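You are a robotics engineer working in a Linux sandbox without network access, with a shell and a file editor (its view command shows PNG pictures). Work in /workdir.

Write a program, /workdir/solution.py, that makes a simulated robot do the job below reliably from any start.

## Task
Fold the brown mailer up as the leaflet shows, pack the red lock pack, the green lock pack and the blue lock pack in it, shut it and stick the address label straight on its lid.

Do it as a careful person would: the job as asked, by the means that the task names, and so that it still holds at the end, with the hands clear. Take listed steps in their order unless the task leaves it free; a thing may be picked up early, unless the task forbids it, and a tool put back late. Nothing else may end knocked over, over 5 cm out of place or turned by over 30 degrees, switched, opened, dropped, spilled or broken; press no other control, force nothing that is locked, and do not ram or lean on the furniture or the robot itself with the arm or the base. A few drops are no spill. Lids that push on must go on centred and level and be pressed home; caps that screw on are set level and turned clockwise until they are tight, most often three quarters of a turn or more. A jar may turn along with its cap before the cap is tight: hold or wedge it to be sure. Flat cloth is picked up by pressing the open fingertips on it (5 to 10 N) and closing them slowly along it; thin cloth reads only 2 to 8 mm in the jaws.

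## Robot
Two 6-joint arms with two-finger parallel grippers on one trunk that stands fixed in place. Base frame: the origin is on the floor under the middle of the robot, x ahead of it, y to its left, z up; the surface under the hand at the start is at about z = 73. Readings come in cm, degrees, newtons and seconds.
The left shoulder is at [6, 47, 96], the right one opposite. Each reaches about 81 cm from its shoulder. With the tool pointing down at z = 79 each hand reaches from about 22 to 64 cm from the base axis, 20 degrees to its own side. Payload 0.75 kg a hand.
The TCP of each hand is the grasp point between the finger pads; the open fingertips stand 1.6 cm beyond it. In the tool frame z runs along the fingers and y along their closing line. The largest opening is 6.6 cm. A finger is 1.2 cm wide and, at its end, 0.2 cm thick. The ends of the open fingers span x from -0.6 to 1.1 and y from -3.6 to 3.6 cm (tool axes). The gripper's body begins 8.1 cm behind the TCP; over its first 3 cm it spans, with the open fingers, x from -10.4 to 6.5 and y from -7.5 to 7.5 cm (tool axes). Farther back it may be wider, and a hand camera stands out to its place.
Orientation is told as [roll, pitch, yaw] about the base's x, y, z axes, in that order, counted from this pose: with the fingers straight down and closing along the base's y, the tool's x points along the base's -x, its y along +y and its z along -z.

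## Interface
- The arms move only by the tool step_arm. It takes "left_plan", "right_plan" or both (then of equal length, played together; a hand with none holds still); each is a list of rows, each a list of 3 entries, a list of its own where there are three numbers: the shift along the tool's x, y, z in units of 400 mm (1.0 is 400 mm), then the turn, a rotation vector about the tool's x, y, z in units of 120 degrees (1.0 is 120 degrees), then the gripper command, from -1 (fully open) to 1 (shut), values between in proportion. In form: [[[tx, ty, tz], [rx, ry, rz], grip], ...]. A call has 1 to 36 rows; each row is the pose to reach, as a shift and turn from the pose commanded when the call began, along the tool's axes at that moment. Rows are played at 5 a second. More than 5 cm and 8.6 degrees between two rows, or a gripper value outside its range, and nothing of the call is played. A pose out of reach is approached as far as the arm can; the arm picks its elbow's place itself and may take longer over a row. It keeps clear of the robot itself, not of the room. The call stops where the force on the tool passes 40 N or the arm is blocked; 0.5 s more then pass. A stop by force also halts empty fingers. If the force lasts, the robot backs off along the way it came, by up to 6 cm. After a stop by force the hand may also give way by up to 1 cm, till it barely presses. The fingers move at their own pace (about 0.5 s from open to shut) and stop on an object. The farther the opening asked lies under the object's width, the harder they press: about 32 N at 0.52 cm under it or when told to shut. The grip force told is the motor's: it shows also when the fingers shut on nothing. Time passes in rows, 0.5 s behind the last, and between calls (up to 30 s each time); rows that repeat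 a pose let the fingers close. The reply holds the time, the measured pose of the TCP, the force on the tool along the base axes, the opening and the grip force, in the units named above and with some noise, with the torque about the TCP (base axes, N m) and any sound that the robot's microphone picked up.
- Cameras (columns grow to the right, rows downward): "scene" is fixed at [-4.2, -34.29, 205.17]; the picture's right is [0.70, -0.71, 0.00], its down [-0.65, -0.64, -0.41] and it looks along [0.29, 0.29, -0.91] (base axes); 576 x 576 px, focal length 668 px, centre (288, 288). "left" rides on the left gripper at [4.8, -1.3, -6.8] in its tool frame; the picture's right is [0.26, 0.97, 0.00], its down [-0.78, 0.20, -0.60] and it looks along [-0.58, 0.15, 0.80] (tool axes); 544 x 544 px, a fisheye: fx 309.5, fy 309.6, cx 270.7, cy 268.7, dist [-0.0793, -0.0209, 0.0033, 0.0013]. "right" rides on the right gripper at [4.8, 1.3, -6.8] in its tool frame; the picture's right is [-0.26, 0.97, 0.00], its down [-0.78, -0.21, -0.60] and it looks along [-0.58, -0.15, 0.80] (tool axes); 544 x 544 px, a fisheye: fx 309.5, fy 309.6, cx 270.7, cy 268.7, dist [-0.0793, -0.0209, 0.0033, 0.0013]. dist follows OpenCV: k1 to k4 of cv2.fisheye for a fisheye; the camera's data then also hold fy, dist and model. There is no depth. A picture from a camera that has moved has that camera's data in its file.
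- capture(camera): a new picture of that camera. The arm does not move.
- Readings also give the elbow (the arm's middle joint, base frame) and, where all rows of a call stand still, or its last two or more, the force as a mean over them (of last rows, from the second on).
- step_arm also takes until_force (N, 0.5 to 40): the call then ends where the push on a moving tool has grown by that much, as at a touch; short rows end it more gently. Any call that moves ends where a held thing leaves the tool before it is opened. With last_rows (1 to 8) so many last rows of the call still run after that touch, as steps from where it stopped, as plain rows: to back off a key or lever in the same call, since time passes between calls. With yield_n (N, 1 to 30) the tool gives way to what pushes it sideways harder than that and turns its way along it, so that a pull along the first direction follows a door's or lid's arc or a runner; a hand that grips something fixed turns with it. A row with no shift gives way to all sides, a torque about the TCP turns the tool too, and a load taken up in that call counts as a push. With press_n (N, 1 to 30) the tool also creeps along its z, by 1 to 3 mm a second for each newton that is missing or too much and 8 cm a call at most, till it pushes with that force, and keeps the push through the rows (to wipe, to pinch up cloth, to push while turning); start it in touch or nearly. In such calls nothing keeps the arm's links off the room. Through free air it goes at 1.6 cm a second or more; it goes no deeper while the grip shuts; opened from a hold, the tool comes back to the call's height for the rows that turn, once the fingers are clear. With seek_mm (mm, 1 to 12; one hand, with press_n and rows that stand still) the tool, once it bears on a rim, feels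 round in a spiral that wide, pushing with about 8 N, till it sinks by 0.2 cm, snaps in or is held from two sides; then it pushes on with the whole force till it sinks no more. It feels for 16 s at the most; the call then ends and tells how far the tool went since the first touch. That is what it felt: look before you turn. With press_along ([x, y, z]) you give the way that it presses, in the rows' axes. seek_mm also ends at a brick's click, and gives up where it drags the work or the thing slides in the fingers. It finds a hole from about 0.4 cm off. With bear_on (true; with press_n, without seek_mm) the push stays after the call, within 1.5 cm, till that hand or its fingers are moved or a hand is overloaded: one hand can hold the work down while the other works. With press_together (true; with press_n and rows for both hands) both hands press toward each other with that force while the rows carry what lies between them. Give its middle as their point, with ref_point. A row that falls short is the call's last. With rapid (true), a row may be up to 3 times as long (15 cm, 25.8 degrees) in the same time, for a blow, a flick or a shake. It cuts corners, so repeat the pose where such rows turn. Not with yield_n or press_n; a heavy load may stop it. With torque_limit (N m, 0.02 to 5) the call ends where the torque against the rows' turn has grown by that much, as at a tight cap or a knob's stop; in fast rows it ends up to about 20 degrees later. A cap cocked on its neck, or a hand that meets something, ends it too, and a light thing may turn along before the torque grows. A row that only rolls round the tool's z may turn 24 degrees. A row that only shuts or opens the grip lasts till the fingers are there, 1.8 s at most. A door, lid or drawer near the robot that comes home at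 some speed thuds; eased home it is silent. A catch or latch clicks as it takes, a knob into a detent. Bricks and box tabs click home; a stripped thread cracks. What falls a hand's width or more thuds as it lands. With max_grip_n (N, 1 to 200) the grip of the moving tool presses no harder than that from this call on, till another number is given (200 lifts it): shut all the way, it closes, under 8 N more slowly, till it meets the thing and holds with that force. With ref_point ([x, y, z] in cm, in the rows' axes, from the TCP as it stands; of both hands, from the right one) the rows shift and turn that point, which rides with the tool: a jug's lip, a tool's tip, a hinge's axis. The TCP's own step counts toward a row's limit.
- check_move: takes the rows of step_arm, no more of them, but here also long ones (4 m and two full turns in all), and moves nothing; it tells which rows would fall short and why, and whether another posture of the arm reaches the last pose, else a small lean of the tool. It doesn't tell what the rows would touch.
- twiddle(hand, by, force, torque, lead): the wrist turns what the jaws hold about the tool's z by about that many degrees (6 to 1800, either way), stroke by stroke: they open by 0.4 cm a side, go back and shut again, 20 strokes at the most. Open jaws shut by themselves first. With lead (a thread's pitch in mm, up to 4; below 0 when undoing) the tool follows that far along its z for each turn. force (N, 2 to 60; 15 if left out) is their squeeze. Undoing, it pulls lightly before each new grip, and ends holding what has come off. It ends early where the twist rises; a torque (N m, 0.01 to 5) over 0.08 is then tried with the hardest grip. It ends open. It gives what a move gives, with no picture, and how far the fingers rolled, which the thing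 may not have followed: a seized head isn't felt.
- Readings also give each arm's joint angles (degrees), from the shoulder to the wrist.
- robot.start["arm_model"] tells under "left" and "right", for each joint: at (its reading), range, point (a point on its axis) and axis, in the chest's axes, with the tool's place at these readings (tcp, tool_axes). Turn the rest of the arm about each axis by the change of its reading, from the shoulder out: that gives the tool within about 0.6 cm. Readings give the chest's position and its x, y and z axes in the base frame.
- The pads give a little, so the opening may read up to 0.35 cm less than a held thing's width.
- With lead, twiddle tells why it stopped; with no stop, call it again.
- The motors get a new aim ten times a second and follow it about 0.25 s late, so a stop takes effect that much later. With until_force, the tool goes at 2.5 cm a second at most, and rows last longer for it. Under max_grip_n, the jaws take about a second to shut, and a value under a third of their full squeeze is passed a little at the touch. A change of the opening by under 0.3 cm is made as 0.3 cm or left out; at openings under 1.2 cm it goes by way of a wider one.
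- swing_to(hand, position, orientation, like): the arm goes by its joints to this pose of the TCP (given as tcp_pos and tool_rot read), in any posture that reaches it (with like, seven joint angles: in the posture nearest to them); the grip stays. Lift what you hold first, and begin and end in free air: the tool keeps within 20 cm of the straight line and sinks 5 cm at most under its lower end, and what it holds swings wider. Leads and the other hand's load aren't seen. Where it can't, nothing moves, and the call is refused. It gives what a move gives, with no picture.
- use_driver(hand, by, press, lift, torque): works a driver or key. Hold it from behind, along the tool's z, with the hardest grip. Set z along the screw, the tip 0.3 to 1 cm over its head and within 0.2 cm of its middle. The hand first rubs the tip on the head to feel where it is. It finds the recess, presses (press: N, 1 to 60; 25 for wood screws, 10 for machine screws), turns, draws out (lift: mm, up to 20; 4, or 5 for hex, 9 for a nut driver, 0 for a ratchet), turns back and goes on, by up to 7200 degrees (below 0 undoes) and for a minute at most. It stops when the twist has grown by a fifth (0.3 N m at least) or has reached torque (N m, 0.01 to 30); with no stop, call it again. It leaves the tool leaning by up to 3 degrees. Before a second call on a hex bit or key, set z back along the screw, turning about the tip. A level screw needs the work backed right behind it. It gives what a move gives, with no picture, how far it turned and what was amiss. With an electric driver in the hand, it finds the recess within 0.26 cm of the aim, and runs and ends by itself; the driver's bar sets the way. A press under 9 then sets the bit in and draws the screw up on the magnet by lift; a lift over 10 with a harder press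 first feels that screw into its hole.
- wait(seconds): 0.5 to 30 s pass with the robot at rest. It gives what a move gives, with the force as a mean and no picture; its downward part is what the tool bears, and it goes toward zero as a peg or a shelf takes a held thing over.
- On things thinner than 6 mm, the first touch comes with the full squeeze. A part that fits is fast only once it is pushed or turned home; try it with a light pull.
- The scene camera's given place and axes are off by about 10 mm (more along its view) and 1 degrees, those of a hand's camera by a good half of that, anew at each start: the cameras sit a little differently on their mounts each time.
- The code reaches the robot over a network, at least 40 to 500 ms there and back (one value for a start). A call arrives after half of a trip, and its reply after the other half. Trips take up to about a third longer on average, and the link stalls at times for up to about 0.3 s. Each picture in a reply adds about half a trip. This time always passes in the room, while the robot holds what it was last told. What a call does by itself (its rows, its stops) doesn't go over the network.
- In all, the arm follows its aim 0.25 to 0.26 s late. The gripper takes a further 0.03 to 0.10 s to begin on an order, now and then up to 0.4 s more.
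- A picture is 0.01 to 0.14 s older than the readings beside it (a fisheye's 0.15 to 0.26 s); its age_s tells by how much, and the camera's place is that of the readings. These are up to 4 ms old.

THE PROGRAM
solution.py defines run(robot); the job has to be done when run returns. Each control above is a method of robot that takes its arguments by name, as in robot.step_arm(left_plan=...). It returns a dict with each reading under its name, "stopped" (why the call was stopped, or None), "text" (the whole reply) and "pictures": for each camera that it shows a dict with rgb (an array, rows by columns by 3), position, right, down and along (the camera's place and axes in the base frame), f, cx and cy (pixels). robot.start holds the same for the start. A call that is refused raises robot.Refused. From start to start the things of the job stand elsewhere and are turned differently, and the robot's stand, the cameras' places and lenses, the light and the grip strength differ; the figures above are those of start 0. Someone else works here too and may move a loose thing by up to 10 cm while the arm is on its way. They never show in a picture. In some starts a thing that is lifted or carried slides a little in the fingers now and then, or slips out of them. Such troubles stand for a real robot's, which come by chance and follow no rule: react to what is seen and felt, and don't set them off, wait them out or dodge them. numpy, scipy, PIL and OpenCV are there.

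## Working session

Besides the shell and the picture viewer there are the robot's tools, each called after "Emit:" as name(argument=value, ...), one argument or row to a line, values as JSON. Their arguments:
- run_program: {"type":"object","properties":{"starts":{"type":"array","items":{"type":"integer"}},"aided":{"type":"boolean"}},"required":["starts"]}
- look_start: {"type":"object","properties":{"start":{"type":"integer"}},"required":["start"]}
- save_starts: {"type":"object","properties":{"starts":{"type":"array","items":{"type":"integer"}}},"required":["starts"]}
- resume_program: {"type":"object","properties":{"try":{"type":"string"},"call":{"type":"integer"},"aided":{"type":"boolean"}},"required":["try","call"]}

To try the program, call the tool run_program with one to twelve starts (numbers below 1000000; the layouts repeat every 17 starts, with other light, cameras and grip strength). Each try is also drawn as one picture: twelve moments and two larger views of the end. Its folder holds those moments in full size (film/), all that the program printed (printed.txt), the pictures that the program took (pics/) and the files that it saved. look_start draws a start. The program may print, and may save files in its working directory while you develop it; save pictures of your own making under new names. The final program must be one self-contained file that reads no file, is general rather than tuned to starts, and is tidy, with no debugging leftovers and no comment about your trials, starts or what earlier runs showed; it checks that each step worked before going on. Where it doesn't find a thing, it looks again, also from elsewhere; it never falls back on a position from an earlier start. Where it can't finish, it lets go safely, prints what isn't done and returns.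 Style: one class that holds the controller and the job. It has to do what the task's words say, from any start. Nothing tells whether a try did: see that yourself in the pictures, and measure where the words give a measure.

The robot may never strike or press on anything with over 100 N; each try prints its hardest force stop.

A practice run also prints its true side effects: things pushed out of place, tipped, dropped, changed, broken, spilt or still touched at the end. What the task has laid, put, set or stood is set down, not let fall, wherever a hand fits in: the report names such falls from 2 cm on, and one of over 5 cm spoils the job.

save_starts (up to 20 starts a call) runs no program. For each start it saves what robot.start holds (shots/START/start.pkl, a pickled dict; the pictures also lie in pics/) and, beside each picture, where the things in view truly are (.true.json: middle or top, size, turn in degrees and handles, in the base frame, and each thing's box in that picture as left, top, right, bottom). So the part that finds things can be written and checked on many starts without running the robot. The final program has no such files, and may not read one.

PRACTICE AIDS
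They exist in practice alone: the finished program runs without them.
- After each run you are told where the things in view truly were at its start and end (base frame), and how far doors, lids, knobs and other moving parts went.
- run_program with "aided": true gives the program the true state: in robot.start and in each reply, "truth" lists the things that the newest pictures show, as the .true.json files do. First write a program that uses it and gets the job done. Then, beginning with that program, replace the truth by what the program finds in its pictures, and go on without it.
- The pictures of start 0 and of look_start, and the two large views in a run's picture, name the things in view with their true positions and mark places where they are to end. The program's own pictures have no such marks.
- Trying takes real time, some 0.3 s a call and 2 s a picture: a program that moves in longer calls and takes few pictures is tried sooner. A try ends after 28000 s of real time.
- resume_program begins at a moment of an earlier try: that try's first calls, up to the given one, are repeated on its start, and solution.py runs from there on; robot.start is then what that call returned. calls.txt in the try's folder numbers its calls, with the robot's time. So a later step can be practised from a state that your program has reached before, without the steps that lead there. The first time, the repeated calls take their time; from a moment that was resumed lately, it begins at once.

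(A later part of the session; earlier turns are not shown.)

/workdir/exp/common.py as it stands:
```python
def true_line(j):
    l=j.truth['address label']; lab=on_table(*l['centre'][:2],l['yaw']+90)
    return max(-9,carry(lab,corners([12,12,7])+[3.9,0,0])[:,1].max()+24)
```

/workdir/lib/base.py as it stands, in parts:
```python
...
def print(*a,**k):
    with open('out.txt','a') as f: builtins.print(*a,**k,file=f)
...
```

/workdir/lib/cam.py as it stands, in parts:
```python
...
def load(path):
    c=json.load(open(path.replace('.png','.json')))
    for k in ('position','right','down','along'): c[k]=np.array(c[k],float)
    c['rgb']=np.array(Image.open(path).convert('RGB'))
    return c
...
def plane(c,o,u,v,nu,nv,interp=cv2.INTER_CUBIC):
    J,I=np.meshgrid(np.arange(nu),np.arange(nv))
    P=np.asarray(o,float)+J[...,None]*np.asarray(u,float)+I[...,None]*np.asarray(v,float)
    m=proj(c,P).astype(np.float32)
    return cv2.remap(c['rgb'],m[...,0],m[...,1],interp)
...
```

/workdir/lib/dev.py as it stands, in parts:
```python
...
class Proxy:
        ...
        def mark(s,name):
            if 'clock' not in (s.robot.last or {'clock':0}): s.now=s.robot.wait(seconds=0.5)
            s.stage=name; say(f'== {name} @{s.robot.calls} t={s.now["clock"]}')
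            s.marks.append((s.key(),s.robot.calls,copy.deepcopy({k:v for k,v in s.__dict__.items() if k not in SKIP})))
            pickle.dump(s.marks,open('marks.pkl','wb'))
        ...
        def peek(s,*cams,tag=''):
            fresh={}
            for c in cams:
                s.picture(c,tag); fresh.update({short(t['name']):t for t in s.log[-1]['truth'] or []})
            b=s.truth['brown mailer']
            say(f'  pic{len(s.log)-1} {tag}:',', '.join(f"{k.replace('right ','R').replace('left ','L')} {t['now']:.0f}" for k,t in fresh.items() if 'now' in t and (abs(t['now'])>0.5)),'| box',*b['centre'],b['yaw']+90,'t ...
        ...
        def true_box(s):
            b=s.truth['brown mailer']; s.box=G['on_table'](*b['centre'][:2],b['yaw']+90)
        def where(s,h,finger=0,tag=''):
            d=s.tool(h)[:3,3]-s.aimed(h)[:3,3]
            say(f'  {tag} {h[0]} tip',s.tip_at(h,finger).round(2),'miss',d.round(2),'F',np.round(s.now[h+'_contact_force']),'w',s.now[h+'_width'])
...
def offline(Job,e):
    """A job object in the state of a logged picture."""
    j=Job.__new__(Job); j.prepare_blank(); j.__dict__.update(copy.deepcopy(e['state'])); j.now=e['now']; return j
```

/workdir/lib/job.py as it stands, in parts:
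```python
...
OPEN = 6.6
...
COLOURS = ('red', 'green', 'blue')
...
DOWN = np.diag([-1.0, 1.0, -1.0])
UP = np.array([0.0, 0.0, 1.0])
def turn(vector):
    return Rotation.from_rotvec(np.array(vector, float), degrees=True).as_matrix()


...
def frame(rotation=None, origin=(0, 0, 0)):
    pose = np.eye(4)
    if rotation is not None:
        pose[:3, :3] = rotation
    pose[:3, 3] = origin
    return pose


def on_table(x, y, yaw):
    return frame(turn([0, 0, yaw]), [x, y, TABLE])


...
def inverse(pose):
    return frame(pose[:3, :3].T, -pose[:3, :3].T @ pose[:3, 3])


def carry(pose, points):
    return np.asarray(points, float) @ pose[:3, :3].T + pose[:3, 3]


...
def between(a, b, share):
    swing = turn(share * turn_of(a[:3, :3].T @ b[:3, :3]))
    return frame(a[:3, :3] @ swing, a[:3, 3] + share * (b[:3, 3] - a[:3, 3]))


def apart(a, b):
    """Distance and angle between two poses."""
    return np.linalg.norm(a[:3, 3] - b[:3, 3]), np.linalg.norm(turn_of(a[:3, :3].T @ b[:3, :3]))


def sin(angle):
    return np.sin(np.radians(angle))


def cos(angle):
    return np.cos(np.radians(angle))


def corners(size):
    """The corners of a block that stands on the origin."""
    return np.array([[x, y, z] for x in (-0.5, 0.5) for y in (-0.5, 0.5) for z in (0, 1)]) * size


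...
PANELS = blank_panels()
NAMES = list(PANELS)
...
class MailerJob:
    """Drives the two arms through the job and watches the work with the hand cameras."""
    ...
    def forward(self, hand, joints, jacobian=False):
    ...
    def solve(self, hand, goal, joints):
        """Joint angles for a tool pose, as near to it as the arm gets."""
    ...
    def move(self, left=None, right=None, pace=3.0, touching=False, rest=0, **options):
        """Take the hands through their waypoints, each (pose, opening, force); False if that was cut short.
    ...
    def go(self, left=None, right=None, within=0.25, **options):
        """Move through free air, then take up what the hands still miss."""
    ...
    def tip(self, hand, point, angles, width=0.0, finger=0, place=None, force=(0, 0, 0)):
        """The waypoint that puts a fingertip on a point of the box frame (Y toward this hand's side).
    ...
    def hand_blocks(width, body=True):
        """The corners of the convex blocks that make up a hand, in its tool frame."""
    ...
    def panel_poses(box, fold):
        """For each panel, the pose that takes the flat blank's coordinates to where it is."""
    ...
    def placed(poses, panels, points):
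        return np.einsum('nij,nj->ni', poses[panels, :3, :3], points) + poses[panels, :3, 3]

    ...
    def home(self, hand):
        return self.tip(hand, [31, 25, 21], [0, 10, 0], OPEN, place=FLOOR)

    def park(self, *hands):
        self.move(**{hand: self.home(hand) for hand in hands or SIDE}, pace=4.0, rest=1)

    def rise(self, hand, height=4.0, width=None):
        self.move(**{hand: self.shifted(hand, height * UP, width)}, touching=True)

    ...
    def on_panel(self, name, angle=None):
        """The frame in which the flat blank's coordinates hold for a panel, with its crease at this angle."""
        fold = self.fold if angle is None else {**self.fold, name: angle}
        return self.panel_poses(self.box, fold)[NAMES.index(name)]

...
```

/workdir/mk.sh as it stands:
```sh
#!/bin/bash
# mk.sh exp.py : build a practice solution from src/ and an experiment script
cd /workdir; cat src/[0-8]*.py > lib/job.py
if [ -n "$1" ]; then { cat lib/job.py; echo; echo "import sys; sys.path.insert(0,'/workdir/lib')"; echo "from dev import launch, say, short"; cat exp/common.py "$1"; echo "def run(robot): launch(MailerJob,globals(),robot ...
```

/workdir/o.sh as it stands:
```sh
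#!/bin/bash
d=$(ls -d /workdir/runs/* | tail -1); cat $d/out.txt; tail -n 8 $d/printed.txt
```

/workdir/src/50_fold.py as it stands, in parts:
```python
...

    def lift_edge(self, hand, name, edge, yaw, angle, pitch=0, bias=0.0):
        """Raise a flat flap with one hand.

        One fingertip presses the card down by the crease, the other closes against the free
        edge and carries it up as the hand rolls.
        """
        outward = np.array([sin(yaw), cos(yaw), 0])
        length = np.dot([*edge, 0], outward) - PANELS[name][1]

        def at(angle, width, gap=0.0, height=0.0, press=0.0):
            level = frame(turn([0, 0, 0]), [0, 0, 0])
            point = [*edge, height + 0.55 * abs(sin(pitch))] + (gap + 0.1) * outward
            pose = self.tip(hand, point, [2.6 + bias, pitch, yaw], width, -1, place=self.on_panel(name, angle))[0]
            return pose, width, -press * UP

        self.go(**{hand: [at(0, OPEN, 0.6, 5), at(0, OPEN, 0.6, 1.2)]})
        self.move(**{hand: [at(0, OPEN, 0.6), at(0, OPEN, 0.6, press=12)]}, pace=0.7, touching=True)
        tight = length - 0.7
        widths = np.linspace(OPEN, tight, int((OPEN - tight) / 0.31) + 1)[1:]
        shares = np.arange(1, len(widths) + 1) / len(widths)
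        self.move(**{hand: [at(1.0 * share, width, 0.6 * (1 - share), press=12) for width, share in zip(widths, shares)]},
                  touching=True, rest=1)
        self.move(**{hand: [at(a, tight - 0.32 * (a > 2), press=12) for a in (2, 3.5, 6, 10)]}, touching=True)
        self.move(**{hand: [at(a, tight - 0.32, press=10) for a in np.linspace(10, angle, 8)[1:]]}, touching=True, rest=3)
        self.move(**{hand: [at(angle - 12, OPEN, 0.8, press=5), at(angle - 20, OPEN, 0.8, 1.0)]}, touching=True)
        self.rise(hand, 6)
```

Emit:
resume_program(
  try="022_start4",
  call=57,
  aided=true,
)

```text
start 4: the program ran to its end; ended at 145 s after 53 calls; force stops 0; side effects: none; picture: runs/026_start4/film.png
truly, at the start (base frame, cm): brown mailer middle [28.7, -3.6, 73.1], turned -103.0 degrees; red lock pack middle [26.3, 26.7, 74.0], turned -96.0 degrees; brown mailer inside top [29.1, -3.6, 73.3], turned -103.0 degrees; green lock pack middle [37.5, 25.1, 74.0], turned 89.0 degrees; blue lock pack middle [45.9, 14.7, 74.0], turned -88.0 degrees; address label middle [49.5, -35.0, 80.5], turned -111.0 degrees; brown mailer left inner wall middle [33.1, 15.4, 73.1], turned to 0.0 degrees (shut 90.0, open 0.0); brown mailer left wall top middle [32.3, 12.0, 73.1], turned to 0.0 degrees (shut 90.0, open 0.0); brown mailer left back ear middle [40.0, 5.7, 73.1], turned to 0.0 degrees (shut 90.0, open 0.0); brown mailer left outer wall middle [31.5, 8.6, 73.1], turned to -0.0 degrees (shut 90.0, open 0.0); brown mailer right back ear middle [34.7, -16.9, 73.1], turned to 0.0 degrees (shut 90.0, open 0.0); brown mailer left lid wing middle [48.6, 2.6, 73.1], turned to 0.0 degrees (shut 90.0, open 0.0); brown mailer right outer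 wall middle [25.8, -15.7, 73.1], turned to -0.0 degrees (shut 90.0, open 0.0); brown mailer right wall top middle [25.0, -19.1, 73.1], turned to 0.0 degrees (shut 90.0, open 0.0); brown mailer back wall middle [37.5, -5.6, 73.1], turned to -0.0 degrees (shut 90.0, open 0.0); brown mailer right inner wall middle [24.3, -22.5, 73.1], turned to 0.0 degrees (shut 90.0, open 0.0)
truly, at the end (base frame, cm): brown mailer middle [26.9, -2.7, 73.2], turned -103.0 degrees; red lock pack middle [26.3, 26.7, 74.0], turned -96.0 degrees; brown mailer inside top [27.3, -2.8, 73.3], turned -103.0 degrees; green lock pack middle [49.3, 28.6, 74.0], turned -90.0 degrees; blue lock pack middle [56.5, 28.6, 74.0], turned 0.0 degrees; address label middle [49.5, -35.0, 80.5], turned -111.0 degrees; brown mailer left inner wall middle [31.1, 16.1, 73.9], turned to 14.6 degrees (shut 90.0, open 0.0); brown mailer right inner wall middle [22.7, -21.7, 73.2], turned to 0.0 degrees (shut 90.0, open 0.0); brown mailer right back ear middle [33.1, -16.0, 73.2], turned to 0.1 degrees (shut 90.0, open 0.0); brown mailer right wall top middle [23.4, -18.3, 73.2], turned to 0.0 degrees (shut 90.0, open 0.0); brown mailer right outer wall middle [24.2, -14.9, 73.2], turned to -0.0 degrees (shut 90.0, open 0.0); brown mailer left wall top middle [30.4, 12.9, 73.2], turned to -0.2 degrees (shut 90.0, open 0.0); brown mailer right lid wing middle [42.2, -16.9, 73.2], turned to 0.1 degrees (shut 90.0, open 0.0); brown mailer left outer wall middle [29.6, 9.5, 73.2], turned to 0.0 degrees (shut 90.0, open 0.0); brown mailer left front ear middle [20.7, 10.6, 73.2], turned to 0.2 degrees (shut 90.0, open 0.0); brown mailer left back ear middle [38.2, 6.7, 73.2], turned to 0.4 degrees (shut 90.0, open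 0.0)
truly, parts that move: brown mailer left inner wall turns from 90 (shut) to 0 (open) degrees: 0 at the start, 0 to 37.9 on the way, 14.6 at the end; brown mailer left wall top turns from 90 (shut) to 0 (open) degrees: 0 at the start, -0.2 to 5.8 on the way, -0.2 at the end; brown mailer left back ear turns from 90 (shut) to 0 (open) degrees: 0 at the start, 0 to 0.4 on the way, 0.4 at the end; brown mailer left outer wall turns from 90 (shut) to 0 (open) degrees: -0 at the start, -0.1 to 0.2 on the way, 0 at the end; brown mailer right back ear turns from 90 (shut) to 0 (open) degrees: 0 at the start, 0 to 0.1 on the way, 0.1 at the end; brown mailer left lid wing turns from 90 (shut) to 0 (open) degrees: 0 at the start, 0 to 9.7 on the way, 7.8 at the end; brown mailer right outer wall turns from 90 (shut) to 0 (open) degrees: -0 at the start, -0 to -0 on the way, -0 at the end; brown mailer right wall top turns from 90 (shut) to 0 (open) degrees: 0 at the start, 0 to 0 on the way, 0 at the end
```

```bash
cd /workdir; ./o.sh; python3 lib/view.py - "range(len(L))" 8 200
```

```text
resumed 0.03 022_start4 room
   l tip [19.07 14.76  1.09] miss [-0.16  0.46 -0.34] F [-7. 10.  5.] w 6.6
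     grasp 0.0
  pic0 :  | box 27.7 -3.7 73.2 -7.0 tilt 0
   l tip [19.44 14.31  1.29] miss [ 0.12  0.   -0.1 ] F [-4.  6. -0.] w 6.6
     grasp 0.2
  pic1 :  | box 27.7 -3.7 73.2 -7.0 tilt 0
   l tip [19.26 14.55 -0.09] miss [-0.06  0.26 -0.32] F [ 5. -6. 14.] w 6.56
     grasp 0.1
  pic2 :  | box 27.7 -3.7 73.2 -7.0 tilt 0
   l tip [19.22 14.23 -0.03] miss [ 0.02  0.36 -0.32] F [-4.  5. 15.] w 5.03
     grasp 14.2
  pic3 : Lwing 1 | box 27.8 -3.5 73.2 -6.0 tilt 0
   l tip [19.35 14.08  0.77] miss [ 0.13  0.23 -0.39] F [-8. 10. 16.] w 4.83
     grasp 14.4
  pic4 : Lwing 10 | box 27.8 -3.5 73.2 -7.0 tilt 0
   ?68 {'l reach': 4.1}
   l tip [18.57 13.5   2.93] miss [-0.11  0.28 -1.23] F [ 2. -0.  3.] w 4.39
     grasp 0.0
  pic5 : Lwing 8 | box 26.8 -2.1 73.2 -9.0 tilt 0
   ?70 {'l reach': 1.9}
   l tip [19.47 13.56  3.84] miss [ 0.33 -0.18  0.09] F [  9. -13.  -5.] w 6.6
     grasp 0.1
  pic6 : Lwing 8 | box 26.9 -2.7 73.2 -12.0 tilt 0
   l tip [19.41 13.71  9.86] miss [ 0.29 -0.03  0.11] F [-0. -2. -5.] w 6.6
     grasp 0.0
  pic7 : Lwing 8 | box 26.9 -2.7 73.2 -12.0 tilt 0
  pic9 :  | box 26.9 -2.7 73.2 -12.0 tilt 0
   !77 [113.0] right hand out of reach, approached as far as the arm can: row 9 (row 9: the arm would meet the robot's body; short by 0.7 cm and 0.0 degrees)
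   ?77 {'r platform': 2.6}
   r tip [-0.04 23.25  2.01] miss [-0.07  0.02  0.8 ] F [1. 0. 4.] w 6.6
     grasp 0.0
  pic10 :  | box 26.9 -2.7 73.2 -12.0 tilt 0
   !79 [114.3] right hand out of reach, approached as far as the arm can: row 1 (row 1: the arm would meet the robot's body; short by 1.3 cm and 1.0 degrees)
   ?79 {'r platform': 3.6}
   r tip [-0.05 23.27  1.98] miss [-0.08  0.    1.97] F [1. 0. 4.] w 6.6
     grasp 0.2
  pic11 :  | box 26.9 -2.7 73.2 -12.0 tilt 0
   !81 [115.8] right hand out of reach, approached as far as the arm can: row 1 (row 1: the arm would meet the robot's body; short by 1.3 cm and 1.0 degrees)
   ?81 {'r platform': 3.6}
   r tip [-0.06 23.25  1.9 ] miss [-0.11 -0.08  1.86] F [1. 1. 4.] w 6.6
     grasp 0.1
  pic12 :  | box 26.9 -2.7 73.2 -12.0 tilt 0
   !83 [117.9] right hand out of reach, approached as far as the arm can: row 1 (row 1: the arm would meet the robot's body; short by 0.9 cm and 1.0 degrees)
   ?83 {'r platform': 3.6}
   r tip [-0.11 22.88  1.86] miss [-0.2  -0.32  1.23] F [-1. -1.  4.] w 5.61
     grasp 0.1
  pic13 :  | box 26.9 -2.7 73.2 -12.0 tilt 0
   !85 [119.8] right hand out of reach, approached as far as the arm can: row 1 (row 1: the arm would meet the robot's body; short by 0.7 cm and 6.0 degrees)
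   ?85 {'r platform': 2.3}
   r tip [-0.16 22.64  1.86] miss [-0.63 -2.11 -0.32] F [-0. -0.  3.] w 5.2
     grasp 0.1
  pic14 :  | box 26.9 -2.7 73.2 -12.0 tilt 0
   !87 [121.2] right hand out of reach, approached as far as the arm can: row 1 (row 1: the arm would meet the robot's body; short by 0.5 cm and 7.0 degrees)
   ?87 {'r platform': 2.1}
   r tip [-0.2  22.79  1.82] miss [-0.49 -1.26 -0.59] F [0. 0. 3.] w 5.51
     grasp 0.0
  pic15 :  | box 26.9 -2.7 73.2 -12.0 tilt 0
   ?89 {'r platform': 0.6}
   r tip [-0.   23.5   7.69] miss [ 0.17 -0.19 -0.14] F [-0. -0. -7.] w 6.6
     grasp 0.0
  pic16 :  | box 26.9 -2.7 73.2 -12.0 tilt 0
  pic18 :  | box 26.9 -2.7 73.2 -12.0 tilt 0
   l tip [-0.11 23.26  1.04] miss [-0.1   0.02 -0.19] F [-1.  1.  3.] w 6.6
     grasp 0.1
  pic19 : Lwing 8 | box 26.9 -2.7 73.2 -12.0 tilt 0
   l tip [-0.09 23.34 -0.18] miss [-0.07  0.11 -0.2 ] F [ 2. -3. 11.] w 6.56
     grasp 0.1
  pic20 : Lwing 8 | box 26.9 -2.7 73.2 -12.0 tilt 0
   l tip [-0.09 22.95 -0.12] miss [-0.03  0.26 -0.24] F [-5.  7. 10.] w 5.64
     grasp 2.4
  pic21 : Lwing 8 | box 26.9 -2.5 73.2 -12.0 tilt 0
   l tip [-0.02 22.9   0.86] miss [ 0.05  0.2  -0.26] F [-7.  9. 14.] w 5.47
     grasp 9.1
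  pic22 : Linner 9, Lwing 8 | box 26.9 -2.5 73.2 -12.0 tilt 0
   l tip [ 0.15 21.18  4.31] miss [ 0.19  0.16 -0.3 ] F [-6. 12. 14.] w 5.47
     grasp 9.4
  pic23 : Linner 38, Ltop 6, Lwing 8 | box 26.9 -2.6 73.2 -13.0 tilt 0
   l tip [ 0.04 22.47  4.05] miss [0.04 0.04 0.08] F [  6. -10.  -6.] w 6.6
     grasp 0.1
  pic24 : Linner 15, Lwing 8 | box 26.9 -2.7 73.2 -13.0 tilt 0
   l tip [ 0.21 22.24  9.88] miss [ 0.16 -0.22 -0.07] F [-0.  0. -5.] w 6.6
     grasp 0.1
  pic25 : Linner 15, Lwing 8 | box 26.9 -2.7 73.2 -13.0 tilt 0
  pic27 : Linner 15 | box 26.9 -2.7 73.2 -13.0 tilt 0
end @110 t=143.7
```

```bash
cd /workdir
cat > lib/chk.py <<'EOF'
"""Offline reach and clearance checks."""
import sys; sys.path.insert(0,'/workdir/lib')
import numpy as np, importlib, job, dev, view
from job import *
np.set_printoptions(precision=1,suppress=True,linewidth=200)
def make(x=28,y=-4.5,yaw=0,run=26):
    j=dev.offline(MailerJob,view.log(run)[0]); j.box=on_table(x,y,yaw); j.fold=dict.fromkeys(NAMES,0.0); return j
def panel_points(j):
    g=np.argwhere(j.panel_map[::6,::6]>=0); idx=j.panel_map[::6,::6][g[:,0],g[:,1]].astype(int)
    return idx,np.c_[g*6/20-32,np.full(len(g),0.15)]
def hulls(w): return [ConvexHull(b).equations for b in MailerJob.hand_blocks(w)]
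BN=['f+','s+','f-','s-','rail','fish','d405','wrist']
def clear(j,pose,w,fold,box=None,limit=1.0):
    idx,P=panel_points(j); W=j.placed(j.panel_poses(j.box if box is None else box,fold),idx,P); T=carry(inverse(pose),W); out={}
    for n,H in zip(BN,hulls(w)):
        d=(T@H[:,:3].T+H[:,3]).max(1)-0.15
        for k in np.unique(idx[d<limit]):
            out[f"{n}:{NAMES[k].replace('right ','R').replace('left ','L')}"]=round(float(d[idx==k].min()),1)
    return out
def hand_gap(a,wa,b,wb):
    pts=[]
    for B in MailerJob.hand_blocks(wa):
        s=np.linspace(0,1,6)[:,None,None,None]; pts.append((B[:,None]*s+B[None]*(1-s)).reshape(-1,3))
    T=carry(inverse(b)@a,np.concatenate(pts))
    return min((T@H[:,:3].T+H[:,3]).max(1).min() for H in hulls(wb))
def path(j,hand,steps,other=None,limit=0.8,q=None):
    """steps: (label, waypoint, fold)"""
    last=j.home(hand)[0]
    if q is None: q=j.solve(hand,last,np.array([45,15,85,0,80,45.0]))
    for label,(pose,w,*_),fold in steps:
        n=int(max(apart(last,pose)[1]/10,apart(last,pose)[0]/5))+1
        for s in np.arange(1,n+1)/n: q=j.solve(hand,between(last,pose,s),q)
        last=pose; d,a=apart(j.forward(hand,q),pose)
        B=np.concatenate(j.hand_blocks(w)); P=carry(pose,B)
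        plat=np.maximum(P[:,0]-18,P[:,2]-83.7).min()
        print(f"{label:>8} reach {d+a/5:.1f} q {q.round().astype(int)} table {P[B[:,2]<0,2].min()-73:.1f} plat {plat:.1f} xmax {P[:,0].max():.0f}",
              f"hands {hand_gap(pose,w,other[0],other[1]):.1f}" if other else '',clear(j,pose,w,{**j.fold,**fold},limit=limit))
    return q
EOF
cat > tmp/p1.py <<'EOF'
import sys; sys.path.insert(0,'/workdir/lib')
from chk import *
for x,y in ((28,-9),(28,0)):
  j=make(x,y)
  for flip in (0,180):
    print(x,y,flip)
    def fork(th,X,Y,z,tilt,spin,w,yaw=0):
        p=carry(inverse(j.box)@j.on_panel('back',th),[X,Y,z])
        R=turn([0,0,yaw])@turn([-tilt,0,0])@turn([0,0,spin+flip])@DOWN
        f=1 if flip==0 else -1
        return j.box@frame(R,p-R@[0.25,f*(w/2+0.1),1.6]),w
    S=[('in',fork(0,19.3,15,0.45,58,0,6.6),{'left wing':14}),('in',fork(0,19.3,9.5,0.45,58,0,6.6),{'left wing':32})]
    for th in (10,30,60,90,120,145):
        S.append((th,fork(th,20,6.8,-0.1,60,-0.8*th,5.5),{'back':th,'left wing':max(0,32-th*0.3)}))
    path(j,'left',S)
EOF
./mk.sh; python3 tmp/p1.py
```

```text
28 -9 0
      in reach 0.0 q [ 31  53  83  86  47 -36] table 1.8 plat 22.9 xmax 59  {}
      in reach 0.0 q [ 36  57  73  83  44 -27] table 1.8 plat 22.9 xmax 59  {'f+:Lwing': 0.2}
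      10 reach 0.0 q [ 37  58  69  83  44 -32] table 2.8 plat 22.7 xmax 60  {'f+:lid': -0.4, 'f+:Lwing': -0.6, 's+:Lwing': -0.1}
      30 reach 0.0 q [ 39  49  78  84  43 -47] table 7.3 plat 20.1 xmax 57  {'f+:lid': -0.4, 'f+:Lwing': -0.7, 's+:Lwing': -0.1}
      60 reach 0.0 q [ 44  36  93  89  39 -74] table 12.3 plat 14.2 xmax 49  {'f+:lid': -0.3, 'f+:Lwing': -0.5, 's+:Lwing': 0.1}
      90 reach 0.0 q [  51   27  108  102   34 -108] table 13.2 plat 7.4 xmax 40  {'f+:lid': -0.2, 'f+:Lwing': -0.2, 's+:Lwing': 0.3}
     120 reach 0.0 q [  59   25  119  125   33 -153] table 10.7 plat 2.4 xmax 32  {'f+:lid': -0.1, 'f+:Lwing': 0.1}
     145 reach 1.7 q [  63   30  121  128   34 -173] table 5.5 plat -2.9 xmax 28  {'f+:lid': -0.1, 'f+:Lwing': 0.1}
28 -9 180
      in reach 0.0 q [ 31  52  85  87  47 143] table 1.8 plat 17.2 xmax 54  {}
      in reach 0.0 q [ 36  57  75  84  43 152] table 1.8 plat 17.2 xmax 54  {'f-:Lwing': 0.2}
      10 reach 0.0 q [ 38  57  71  85  43 147] table 2.6 plat 17.2 xmax 54  {'f-:lid': -0.4, 'f-:Lwing': -0.6, 's-:Lwing': -0.1}
      30 reach 0.0 q [ 39  49  79  85  42 131] table 7.0 plat 15.1 xmax 52  {'f-:lid': -0.4, 'f-:Lwing': -0.7, 's-:Lwing': -0.1}
      60 reach 0.0 q [ 44  36  94  90  39 104] table 10.1 plat 11.2 xmax 46  {'f-:lid': -0.3, 'f-:Lwing': -0.5, 's-:Lwing': 0.1}
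      90 reach 0.0 q [ 51  27 109 103  34  70] table 9.8 plat 7.2 xmax 39  {'f-:lid': -0.2, 'f-:Lwing': -0.2, 's-:Lwing': 0.3}
     120 reach 0.0 q [ 59  26 120 126  34  26] table 7.0 plat 1.9 xmax 32  {'f-:lid': -0.1, 'f-:Lwing': 0.0}
     145 reach 0.0 q [ 65  32 125 144  39 -10] table 2.5 plat -3.7 xmax 28  {'f-:lid': -0.1, 'f-:Lwing': 0.1}
28 0 0
      in reach 0.0 q [ 20  48  95  84  53 -45] table 1.8 plat 22.9 xmax 59  {}
      in reach 0.0 q [ 27  51  89  86  49 -40] table 1.8 plat 22.9 xmax 59  {'f+:Lwing': 0.2}
      10 reach 0.0 q [ 29  51  86  87  49 -46] table 2.8 plat 22.7 xmax 60  {'f+:lid': -0.4, 'f+:Lwing': -0.6, 's+:Lwing': -0.1}
      30 reach 0.0 q [ 30  42  94  87  49 -60] table 7.3 plat 20.1 xmax 57  {'f+:lid': -0.4, 'f+:Lwing': -0.7, 's+:Lwing': -0.1}
      60 reach 0.0 q [ 34  28 108  91  46 -85] table 12.3 plat 14.2 xmax 49  {'f+:lid': -0.3, 'f+:Lwing': -0.5, 's+:Lwing': 0.1}
      90 reach 0.0 q [  41   18  123  102   42 -117] table 13.2 plat 7.4 xmax 40  {'f+:lid': -0.2, 'f+:Lwing': -0.2, 's+:Lwing': 0.3}
     120 reach 0.0 q [  50   17  136  123   42 -160] table 10.7 plat 2.4 xmax 32  {'f+:lid': -0.1, 'f+:Lwing': 0.1}
     145 reach 2.7 q [  54   22  136  119   40 -173] table 5.5 plat -2.9 xmax 28  {'f+:lid': -0.1, 'f+:Lwing': 0.1}
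28 0 180
      in reach 0.0 q [ 21  47  96  85  53 134] table 1.8 plat 17.2 xmax 54  {}
      in reach 0.0 q [ 27  50  90  87  49 139] table 1.8 plat 17.2 xmax 54  {'f-:Lwing': 0.2}
      10 reach 0.0 q [ 29  50  87  88  49 133] table 2.6 plat 17.2 xmax 54  {'f-:lid': -0.4, 'f-:Lwing': -0.6, 's-:Lwing': -0.1}
      30 reach 0.0 q [ 30  41  95  88  48 119] table 7.0 plat 15.1 xmax 52  {'f-:lid': -0.4, 'f-:Lwing': -0.7, 's-:Lwing': -0.1}
      60 reach 0.0 q [ 34  28 109  92  46  93] table 10.1 plat 11.2 xmax 46  {'f-:lid': -0.3, 'f-:Lwing': -0.5, 's-:Lwing': 0.1}
      90 reach 0.0 q [ 41  19 124 103  42  61] table 9.8 plat 7.2 xmax 39  {'f-:lid': -0.2, 'f-:Lwing': -0.2, 's-:Lwing': 0.3}
     120 reach 0.0 q [ 49  18 136 123  43  19] table 7.0 plat 1.9 xmax 32  {'f-:lid': -0.1, 'f-:Lwing': 0.0}
     145 reach 0.0 q [ 56  26 141 141  50 -17] table 2.5 plat -3.7 xmax 28  {'f-:lid': -0.1, 'f-:Lwing': 0.1}
```

```bash
cd /workdir; python3 - <<'EOF'
import re
s=open('src/50_fold.py').read()
i=s.index('    def lift_edge')
s=s[:i]+'''    def lift_edge(self, hand, name, edge, yaw, angle, pitch=0):
        """Catch a flap's free edge and raise it by this angle, with one hand; whether the edge is still held.

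        One fingertip presses the card down by the crease, the other closes against the
        edge and carries it up as the hand rolls.
        """
        outward, crease = np.array([sin(yaw), cos(yaw), 0]), PANELS[name][1]
        whole = np.dot([*edge, 0], outward) - crease
        length = whole * cos(self.fold[name])

        def at(angle, width, gap=0.0, height=0.0, press=0.0):
            point = [*edge, height + 0.55 * abs(sin(pitch))] + (length - whole + gap + 0.1) * outward
            pose = self.tip(hand, point, [2.6, pitch, yaw], width, -1, place=self.on_panel(name, angle))[0]
            return pose, width, -press * UP

        self.go(**{hand: [at(0, OPEN, 0.6, 5), at(0, OPEN, 0.6, 1.2)]})
        self.move(**{hand: [at(0, OPEN, 0.6), at(0, OPEN, 0.6, press=12)]}, pace=0.7, touching=True)
        tight = length - 0.7
        shares = np.linspace(0, 1, int((OPEN - tight) / 0.31) + 1)[1:]
        way = [at(share, OPEN + share * (tight - OPEN), 0.6 * (1 - share), press=12) for share in shares]
        way += [at(a, tight - 0.32 * (a > 2), press=12) for a in (1, 2, 3.5, 6, *np.linspace(10, angle, int(angle / 6)))]
        self.move(**{hand: way}, touching=True, rest=3)
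        caught = self.now[hand + '_grasp_force'] > 3
        self.release = [at(angle - 8, OPEN, 0.8, press=5), at(angle - 15, OPEN, 0.8, 1.0)]
        return caught

    def fork(self, angle, point, width=OPEN, box=None):
        """The left hand's waypoint with its lower fingertip on a point of the back wall's plane."""
        box = self.box if box is None else box
        spot = carry(self.panel_poses(box, {**self.fold, 'back': angle})[NAMES.index('back')], point)
        rotation = box[:3, :3] @ turn([-58, 0, 0]) @ turn([0, 0, -0.75 * angle]) @ DOWN
        return frame(rotation, spot - rotation @ [0.25, width / 2 + 0.1, 1.6]), width, np.zeros(3)
'''
open('src/50_fold.py','w').write(s)
EOF
cat > exp/e12.py <<'EOF'
def script(j):
    for k in range(2):
        say('caught',j.lift_edge('left','left wing',(18.4,13.6),0,22,-30),j.now['left_grasp_force']); j.peek('left')
        j.move(left=j.release,touching=True); j.rise('left',6); j.peek('left'); j.true_box(); j.fold['left wing']=j.truth['left wing']['now']
    j.mark('wing')
    j.go(left=[j.fork(0,[19.3,16,5]),j.fork(0,[19.3,15,0.6])]); j.where('left',-1); j.peek('left',tag='fork')
    j.move(left=j.fork(0,[19.3,10.5,0.5]),pace=1,touching=True); j.where('left',-1); j.peek('left',tag='under')
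    for th,Y,z in ((2,9,0.1),(5,7.5,0),(10,6.8,-0.1),(20,6.8,-0.1),(30,6.8,-0.1),(45,6.8,-0.1)):
        j.move(left=j.fork(th,[19.3,Y,z]),pace=1,touching=True); j.peek('left','right',tag=th)
EOF
./mk.sh exp/e12.py
```

```text
(no output)
```

Emit:
resume_program(
  try="022_start4",
  call=57,
  aided=true,
)

```text
start 4: the program ran to its end; ended at 132 s after 37 calls; force stops 0; side effects: none; picture: runs/027_start4/film.png
truly, at the start (base frame, cm): brown mailer middle [28.7, -3.6, 73.1], turned -103.0 degrees; red lock pack middle [26.3, 26.7, 74.0], turned -96.0 degrees; brown mailer inside top [29.1, -3.6, 73.3], turned -103.0 degrees; green lock pack middle [37.5, 25.1, 74.0], turned 89.0 degrees; blue lock pack middle [45.9, 14.7, 74.0], turned -88.0 degrees; address label middle [49.5, -35.0, 80.5], turned -111.0 degrees; brown mailer left inner wall middle [33.1, 15.4, 73.1], turned to 0.0 degrees (shut 90.0, open 0.0); brown mailer left wall top middle [32.3, 12.0, 73.1], turned to 0.0 degrees (shut 90.0, open 0.0); brown mailer left back ear middle [40.0, 5.7, 73.1], turned to 0.0 degrees (shut 90.0, open 0.0); brown mailer left outer wall middle [31.5, 8.6, 73.1], turned to -0.0 degrees (shut 90.0, open 0.0); brown mailer right back ear middle [34.7, -16.9, 73.1], turned to 0.0 degrees (shut 90.0, open 0.0); brown mailer left lid wing middle [48.6, 2.6, 73.1], turned to 0.0 degrees (shut 90.0, open 0.0); brown mailer right outer wall middle [25.8, -15.7, 73.1], turned to -0.0 degrees (shut 90.0, open 0.0); brown mailer right wall top middle [25.0, -19.1, 73.1], turned to 0.0 degrees (shut 90.0, open 0.0); brown mailer back wall middle [37.5, -5.6, 73.1], turned to -0.0 degrees (shut 90.0, open 0.0); brown mailer right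 inner wall middle [24.3, -22.5, 73.1], turned to 0.0 degrees (shut 90.0, open 0.0)
truly, at the end (base frame, cm): brown mailer middle [25.3, -6.6, 73.2], turned -109.0 degrees; brown mailer inside top [25.6, -6.7, 73.3], turned -109.0 degrees; green lock pack middle [49.3, 28.6, 74.0], turned -90.0 degrees; address label middle [49.5, -35.0, 80.5], turned -111.0 degrees; brown mailer left lid wing middle [45.7, -2.4, 73.5], turned to 8.0 degrees (shut 90.0, open 0.0); brown mailer left back ear middle [37.4, 1.5, 73.2], turned to 0.2 degrees (shut 90.0, open 0.0); brown mailer back wall middle [33.8, -9.5, 73.2], turned to -0.0 degrees (shut 90.0, open 0.0); brown mailer lid middle [42.3, -12.4, 73.1], turned to 0.0 degrees (shut 90.0, open 0.0); brown mailer left outer wall middle [29.3, 5.2, 73.2], turned to 0.0 degrees (shut 90.0, open 0.0); brown mailer left wall top middle [30.4, 8.5, 73.2], turned to 0.0 degrees (shut 90.0, open 0.0); brown mailer left inner wall middle [31.5, 11.8, 73.2], turned to -0.0 degrees (shut 90.0, open 0.0); brown mailer tuck flap middle [50.3, -15.1, 73.2], turned to 0.3 degrees (shut 90.0, open 0.0); brown mailer right back ear middle [30.0, -20.5, 73.2], turned to 0.0 degrees (shut 90.0, open 0.0); brown mailer right lid wing middle [38.9, -22.4, 73.2], turned to 0.0 degrees (shut 90.0, open 0.0); brown mailer right wall top middle [20.1, -21.7, 73.2], turned to 0.0 degrees (shut 90.0, open 0.0); brown mailer right outer wall middle [21.2, -18.4, 73.2], turned to -0.0 degrees (shut 90.0, open 0.0)
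truly, parts that move: brown mailer left inner wall turns from 90 (shut) to 0 (open) degrees: 0 at the start, 0 to 0 on the way, -0 at the end; brown mailer left wall top turns from 90 (shut) to 0 (open) degrees: 0 at the start, 0 to 0 on the way, 0 at the end; brown mailer left back ear turns from 90 (shut) to 0 (open) degrees: 0 at the start, 0 to 0.2 on the way, 0.2 at the end; brown mailer left outer wall turns from 90 (shut) to 0 (open) degrees: -0 at the start, -0 to -0 on the way, 0 at the end; brown mailer right back ear turns from 90 (shut) to 0 (open) degrees: 0 at the start, 0 to 0 on the way, 0 at the end; brown mailer left lid wing turns from 90 (shut) to 0 (open) degrees: 0 at the start, 0 to 25.9 on the way, 8 at the end; brown mailer right outer wall turns from 90 (shut) to 0 (open) degrees: -0 at the start, -0 to -0 on the way, -0 at the end; brown mailer right wall top turns from 90 (shut) to 0 (open) degrees: 0 at the start, 0 to 0 on the way, 0 at the end
```

```bash
cd /workdir; ./o.sh; python3 lib/view.py - "range(len(L))" 6 260
```

```text
resumed 0.03 022_start4 room
caught True 14.2
  pic0 : Lwing 22 | box 27.8 -3.6 73.2 -7.0 tilt 0
  pic1 : Lwing 5 | box 27.7 -4.2 73.2 -7.0 tilt 0
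caught True 14.5
  pic2 : Lwing 26 | box 27.8 -3.9 73.2 -7.0 tilt 0
  pic3 : Lwing 6 | box 27.5 -4.1 73.2 -9.0 tilt 0
== wing @72 t=113.0
   l tip [19.29 15.19  0.42] miss [ 0.02  0.16 -0.18] F [-9.  6.  5.] w 6.6
  pic4 fork: Lwing 6 | box 27.5 -4.1 73.2 -9.0 tilt 0
   l tip [19.38 10.52  0.48] miss [ 0.1  -0.   -0.03] F [-10.   7.   5.] w 6.6
  pic5 under: Lwing 7 | box 26.4 -5.4 73.2 -14.0 tilt 0
  pic7 2: Lwing 7 | box 25.9 -6.0 73.2 -17.0 tilt 0
  pic9 5: Lwing 8 | box 25.3 -6.6 73.2 -19.0 tilt 0
  pic11 10: Lwing 8 | box 25.3 -6.6 73.2 -19.0 tilt 0
  pic13 20: Lwing 8 | box 25.3 -6.6 73.2 -19.0 tilt 0
  pic15 30: Lwing 8 | box 25.3 -6.6 73.2 -19.0 tilt 0
  pic17 45: Lwing 8 | box 25.3 -6.6 73.2 -19.0 tilt 0
end @94 t=131.2
```

View /workdir/tmp/a.png

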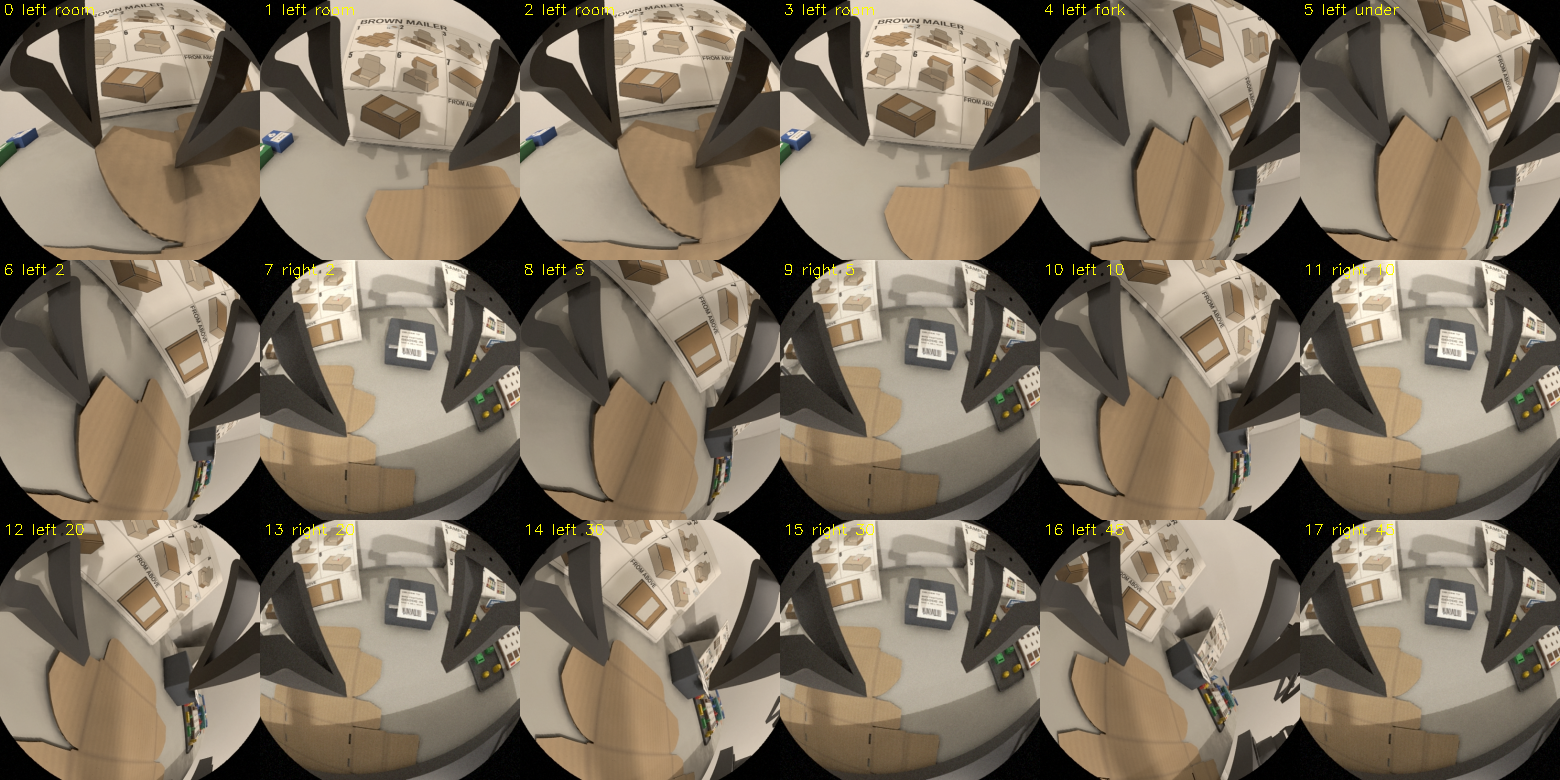

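```bash
cd /workdir
ls shots | head -30; ls shots/1/pics; cat > tmp/p2.py <<'EOF'
import sys,json,glob; sys.path.insert(0,'/workdir/lib')
from chk import *
def truth(s):
    T={}
    for f in glob.glob(f'/workdir/shots/{s}/pics/*.true.json'):
        d=json.load(open(f)); d=d if isinstance(d,list) else d.get('things',d)
        for t in d: T[t['name']]=t
    return T
for s in range(17):
    try: T=truth(s)
    except Exception as e: print(s,e); continue
    if not T: print(s,'none'); continue
    l=T['address label']; lab=on_table(*l['centre'][:2],l['yaw']+90); D=carry(lab,corners([12,12,7])+[3.9,0,0])
    b=T['brown mailer']
    print(s,'box',np.round(b['centre'][:2]),b['yaw']+90,'packs',[tuple(int(round(v)) for v in (*T[c+' lock pack']['centre'][:2],T[c+' lock pack']['yaw'])) for c in COLOURS if c+' lock pack' in T],'disp x',D[:,0].min().round(),D[:,0].max().round(),'y',D[:,1].max().round(1),'lab',np.round(l['centre'][:2]),l['yaw']+90)
EOF
python3 tmp/p2.py
```

```text
0
1
10
11
12
13
14
15
16
2
3
4
5
6
7
8
9
000_left.json
000_left.png
000_left.true.json
000_right.json
000_right.png
000_right.true.json
000_scene.json
000_scene.png
000_scene.true.json
0 box [26. -7.] -9.0 packs [(24, 25, -94), (34, 27, 88), (50, 16, -44)] disp x 42.0 56.0 y -27.1 lab [ 45. -36.] 16.0
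1 box [26.  3.] 21.0 packs [(43, 16, -174), (31, 28, -151), (52, 28, 166)] disp x 24.0 37.0 y -29.7 lab [ 27. -36.] -3.0
2 box [24. -5.] -2.0 packs [(39, 19, 15), (52, 22, -85), (36, 29, 105)] disp x 42.0 58.0 y -27.2 lab [ 46. -34.] -22.0
3 box [ 27. -11.] 22.0 packs [(32, 11, -111), (29, 21, -160), (57, 14, 39)] disp x 24.0 39.0 y -35.2 lab [ 27. -44.] 16.0
4 box [29. -4.] -13.0 packs [(26, 27, -96), (38, 25, 89), (46, 15, -88)] disp x 45.0 61.0 y -28.6 lab [ 50. -35.] -21.0
5 box [26.  4.] 18.0 packs [(28, 30, -87), (39, 31, 113), (48, 22, 121)] disp x 31.0 45.0 y -26.3 lab [ 34. -34.] 9.0
6 box [27. -3.] -6.0 packs [(33, 27, -103), (60, 28, 35), (52, 14, 54)] disp x 31.0 43.0 y -25.8 lab [ 33. -32.] 0.0
7 box [30. -5.] 37.0 packs [(28, 18, -102), (46, 23, -79), (51, 11, -58)] disp x 40.0 55.0 y -28.5 lab [ 44. -37.] 19.0
8 box [30. -7.] -1.0 packs [(32, 23, -171), (64, 24, 76), (48, 14, -61)] disp x 39.0 55.0 y -26.1 lab [ 44. -35.] 22.0
9 box [30.  1.] 22.0 packs [(32, 26, 6), (50, 16, -3), (57, 16, 172)] disp x 31.0 44.0 y -30.4 lab [ 33. -37.] -7.0
10 box [ 30. -12.] 10.0 packs [(28, 18, -17), (42, 16, 69), (64, 18, 58)] disp x 35.0 52.0 y -31.0 lab [ 40. -37.] -31.0
11 box [27.  9.] -14.0 packs [(53, 19, 119), (26, 32, 172), (58, 32, -86)] disp x 33.0 46.0 y -26.4 lab [ 35. -33.] 5.0
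12 box [31. -2.] -17.0 packs [(30, 26, 97), (41, 25, 15), (52, 18, 173)] disp x 31.0 44.0 y -31.1 lab [ 34. -37.] -1.0
13 box [24. -6.] 8.0 packs [(21, 23, 13), (31, 22, -74), (41, 22, -93)] disp x 45.0 61.0 y -27.8 lab [ 50. -34.] -34.0
14 box [26. -6.] -9.0 packs [(46, 10, -59), (41, 21, 20), (58, 20, 50)] disp x 28.0 40.0 y -34.6 lab [ 30. -41.] 4.0
15 box [31. -7.] 22.0 packs [(27, 17, 4), (46, 19, 179), (56, 18, 160)] disp x 37.0 51.0 y -29.0 lab [ 40. -35.] -9.0
16 box [30. -8.] -6.0 packs [(26, 25, 130), (52, 20, 109), (38, 21, 167)] disp x 41.0 56.0 y -27.9 lab [ 45. -34.] -23.0
```

```bash
cd /workdir; cat > exp/e13.py <<'EOF'
def script(j):
    h='right'; yaw=70; edge=np.array([12.05,10.5]); outward=np.array([sin(yaw),cos(yaw),0])
    def at(angle,width,gap=0.0,height=0.0,press=0.0):
        return j.tip(h,[*edge,height]+(gap+0.1)*outward,[2.6,0,yaw],width,-1,place=j.on_panel('back',angle))[0],width,-press*UP
    j.go(right=[at(0,OPEN,0.7,5),at(0,OPEN,0.7,1.2)])
    j.move(right=[at(0,OPEN,0.7),at(0,OPEN,0.7,press=12)],pace=0.7,touching=True); j.where(h,-1); j.peek(h)
    tight=5.5
    way=[at(s*0.5,OPEN+s*(tight-OPEN),0.7*(1-s),press=12) for s in (0.33,0.67,1)]
    way+=[at(a,tight-0.32*(a>2),press=12) for a in (1,2,3.5,6,10)]
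    j.move(right=way,touching=True,rest=1); j.where(h,-1); say(j.now['right_grasp_force']); j.peek(h,'left')
    j.move(right=[at(a,tight-0.32,press=12) for a in (15,20)],touching=True,rest=1); j.where(h,-1); say(j.now['right_grasp_force']); j.peek(h,'left')
    j.true_box(); j.mark('raised')
    j.go(left=[j.fork(0,[19.3,17,5]),j.fork(0,[19.3,16,0.9])])
    j.move(left=j.fork(0,[19.3,6.8,0.9]),pace=2,touching=True); j.peek('left',tag='under')
    j.move(right=[at(12,OPEN,0.5,press=5),at(5,OPEN,0.5,1.5)],touching=True); j.rise(h,8); j.park(h); j.peek('left','right',tag='off'); j.mark('forked')
    for th in (10,20,30,45,60):
        j.move(left=j.fork(th,[19.3,6.8,0]),pace=1,touching=True); j.peek('left','right',tag=th)
EOF
./mk.sh exp/e13.py
```

```text
(no output)
```

Emit:
resume_program(
  try="022_start4",
  call=57,
  aided=true,
)

```text
start 4: the program ran to its end; ended at 125 s after 34 calls; force stops 0; side effects: none; picture: runs/028_start4/film.png
truly, at the start (base frame, cm): brown mailer middle [28.7, -3.6, 73.1], turned -103.0 degrees; red lock pack middle [26.3, 26.7, 74.0], turned -96.0 degrees; brown mailer inside top [29.1, -3.6, 73.3], turned -103.0 degrees; green lock pack middle [37.5, 25.1, 74.0], turned 89.0 degrees; blue lock pack middle [45.9, 14.7, 74.0], turned -88.0 degrees; address label middle [49.5, -35.0, 80.5], turned -111.0 degrees; brown mailer left inner wall middle [33.1, 15.4, 73.1], turned to 0.0 degrees (shut 90.0, open 0.0); brown mailer left wall top middle [32.3, 12.0, 73.1], turned to 0.0 degrees (shut 90.0, open 0.0); brown mailer left back ear middle [40.0, 5.7, 73.1], turned to 0.0 degrees (shut 90.0, open 0.0); brown mailer left outer wall middle [31.5, 8.6, 73.1], turned to -0.0 degrees (shut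 90.0, open 0.0); brown mailer right back ear middle [34.7, -16.9, 73.1], turned to 0.0 degrees (shut 90.0, open 0.0); brown mailer left lid wing middle [48.6, 2.6, 73.1], turned to 0.0 degrees (shut 90.0, open 0.0); brown mailer right outer wall middle [25.8, -15.7, 73.1], turned to -0.0 degrees (shut 90.0, open 0.0); brown mailer right wall top middle [25.0, -19.1, 73.1], turned to 0.0 degrees (shut 90.0, open 0.0); brown mailer back wall middle [37.5, -5.6, 73.1], turned to -0.0 degrees (shut 90.0, open 0.0); brown mailer right inner wall middle [24.3, -22.5, 73.1], turned to 0.0 degrees (shut 90.0, open 0.0)
truly, at the end (base frame, cm): brown mailer middle [27.1, -3.5, 73.2], turned -99.0 degrees; brown mailer inside top [27.5, -3.6, 73.3], turned -99.0 degrees; green lock pack middle [49.3, 28.6, 74.0], turned -90.0 degrees; address label middle [49.5, -35.0, 80.5], turned -111.0 degrees; brown mailer left back ear middle [37.8, 6.5, 73.2], turned to 0.0 degrees (shut 90.0, open 0.0); brown mailer back wall middle [36.1, -5.0, 73.2], turned to 0.0 degrees (shut 90.0, open 0.0); brown mailer left lid wing middle [46.6, 4.0, 73.2], turned to 0.0 degrees (shut 90.0, open 0.0); brown mailer lid middle [44.8, -6.4, 73.2], turned to -0.0 degrees (shut 90.0, open 0.0); brown mailer left outer wall middle [29.2, 8.8, 73.2], turned to -0.0 degrees (shut 90.0, open 0.0); brown mailer left wall top middle [29.7, 12.3, 73.1], turned to 0.0 degrees (shut 90.0, open 0.0); brown mailer left inner wall middle [30.3, 15.7, 73.2], turned to -0.0 degrees (shut 90.0, open 0.0); brown mailer tuck flap middle [53.2, -7.8, 73.2], turned to 0.0 degrees (shut 90.0, open 0.0); brown mailer right inner wall middle [23.9, -22.6, 73.2], turned to -0.0 degrees (shut 90.0, open 0.0); brown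 mailer right back ear middle [34.0, -16.4, 73.2], turned to -0.0 degrees (shut 90.0, open 0.0); brown mailer right wall top middle [24.5, -19.3, 73.2], turned to -0.0 degrees (shut 90.0, open 0.0); brown mailer right lid wing middle [43.2, -16.8, 73.2], turned to 0.0 degrees (shut 90.0, open 0.0)
truly, parts that move: brown mailer left inner wall turns from 90 (shut) to 0 (open) degrees: 0 at the start, 0 to 0 on the way, -0 at the end; brown mailer left wall top turns from 90 (shut) to 0 (open) degrees: 0 at the start, 0 to 0 on the way, 0 at the end; brown mailer left back ear turns from 90 (shut) to 0 (open) degrees: 0 at the start, 0 to 0 on the way, 0 at the end; brown mailer left outer wall turns from 90 (shut) to 0 (open) degrees: -0 at the start, -0 to -0 on the way, -0 at the end; brown mailer right back ear turns from 90 (shut) to 0 (open) degrees: 0 at the start, 0 to 0 on the way, -0 at the end; brown mailer left lid wing turns from 90 (shut) to 0 (open) degrees: 0 at the start, 0 to 0 on the way, 0 at the end; brown mailer right outer wall turns from 90 (shut) to 0 (open) degrees: -0 at the start, -0 to 0.3 on the way, 0.2 at the end; brown mailer right wall top turns from 90 (shut) to 0 (open) degrees: 0 at the start, 0 to 0 on the way, -0 at the end
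```

```bash
cd /workdir; ./o.sh; python3 lib/view.py - "range(len(L))" 6 260
```

```text
resumed 0.03 022_start4 room
   r tip [12.61 10.7  -0.13] miss [-0.19  0.08 -0.13] F [-2. -3. 16.] w 6.6
  pic0 :  | box 27.7 -3.7 73.1 -7.0 tilt 0
   r tip [11.95 10.68  0.79] miss [-0.14 -0.1  -0.3 ] F [8. 8. 0.] w 5.2
0.0
  pic2 :  | box 27.5 -3.6 73.2 -8.0 tilt 0
   r tip [11.62 10.85  1.68] miss [-0.23 -0.26 -0.45] F [ 6.  8. -2.] w 5.2
0.1
  pic4 :  | box 27.4 -3.7 73.2 -8.0 tilt 0
== raised @67 t=100.2
  pic5 under:  | box 27.4 -3.7 73.2 -9.0 tilt 0
  pic7 off:  | box 27.1 -3.5 73.2 -9.0 tilt 0
== forked @76 t=113.7
  pic9 10:  | box 27.1 -3.5 73.2 -9.0 tilt 0
  pic11 20:  | box 27.1 -3.5 73.2 -9.0 tilt 0
  pic13 30:  | box 27.1 -3.5 73.2 -9.0 tilt 0
  pic15 45:  | box 27.1 -3.5 73.2 -9.0 tilt 0
  pic17 60:  | box 27.1 -3.5 73.2 -9.0 tilt 0
end @91 t=124.0
```

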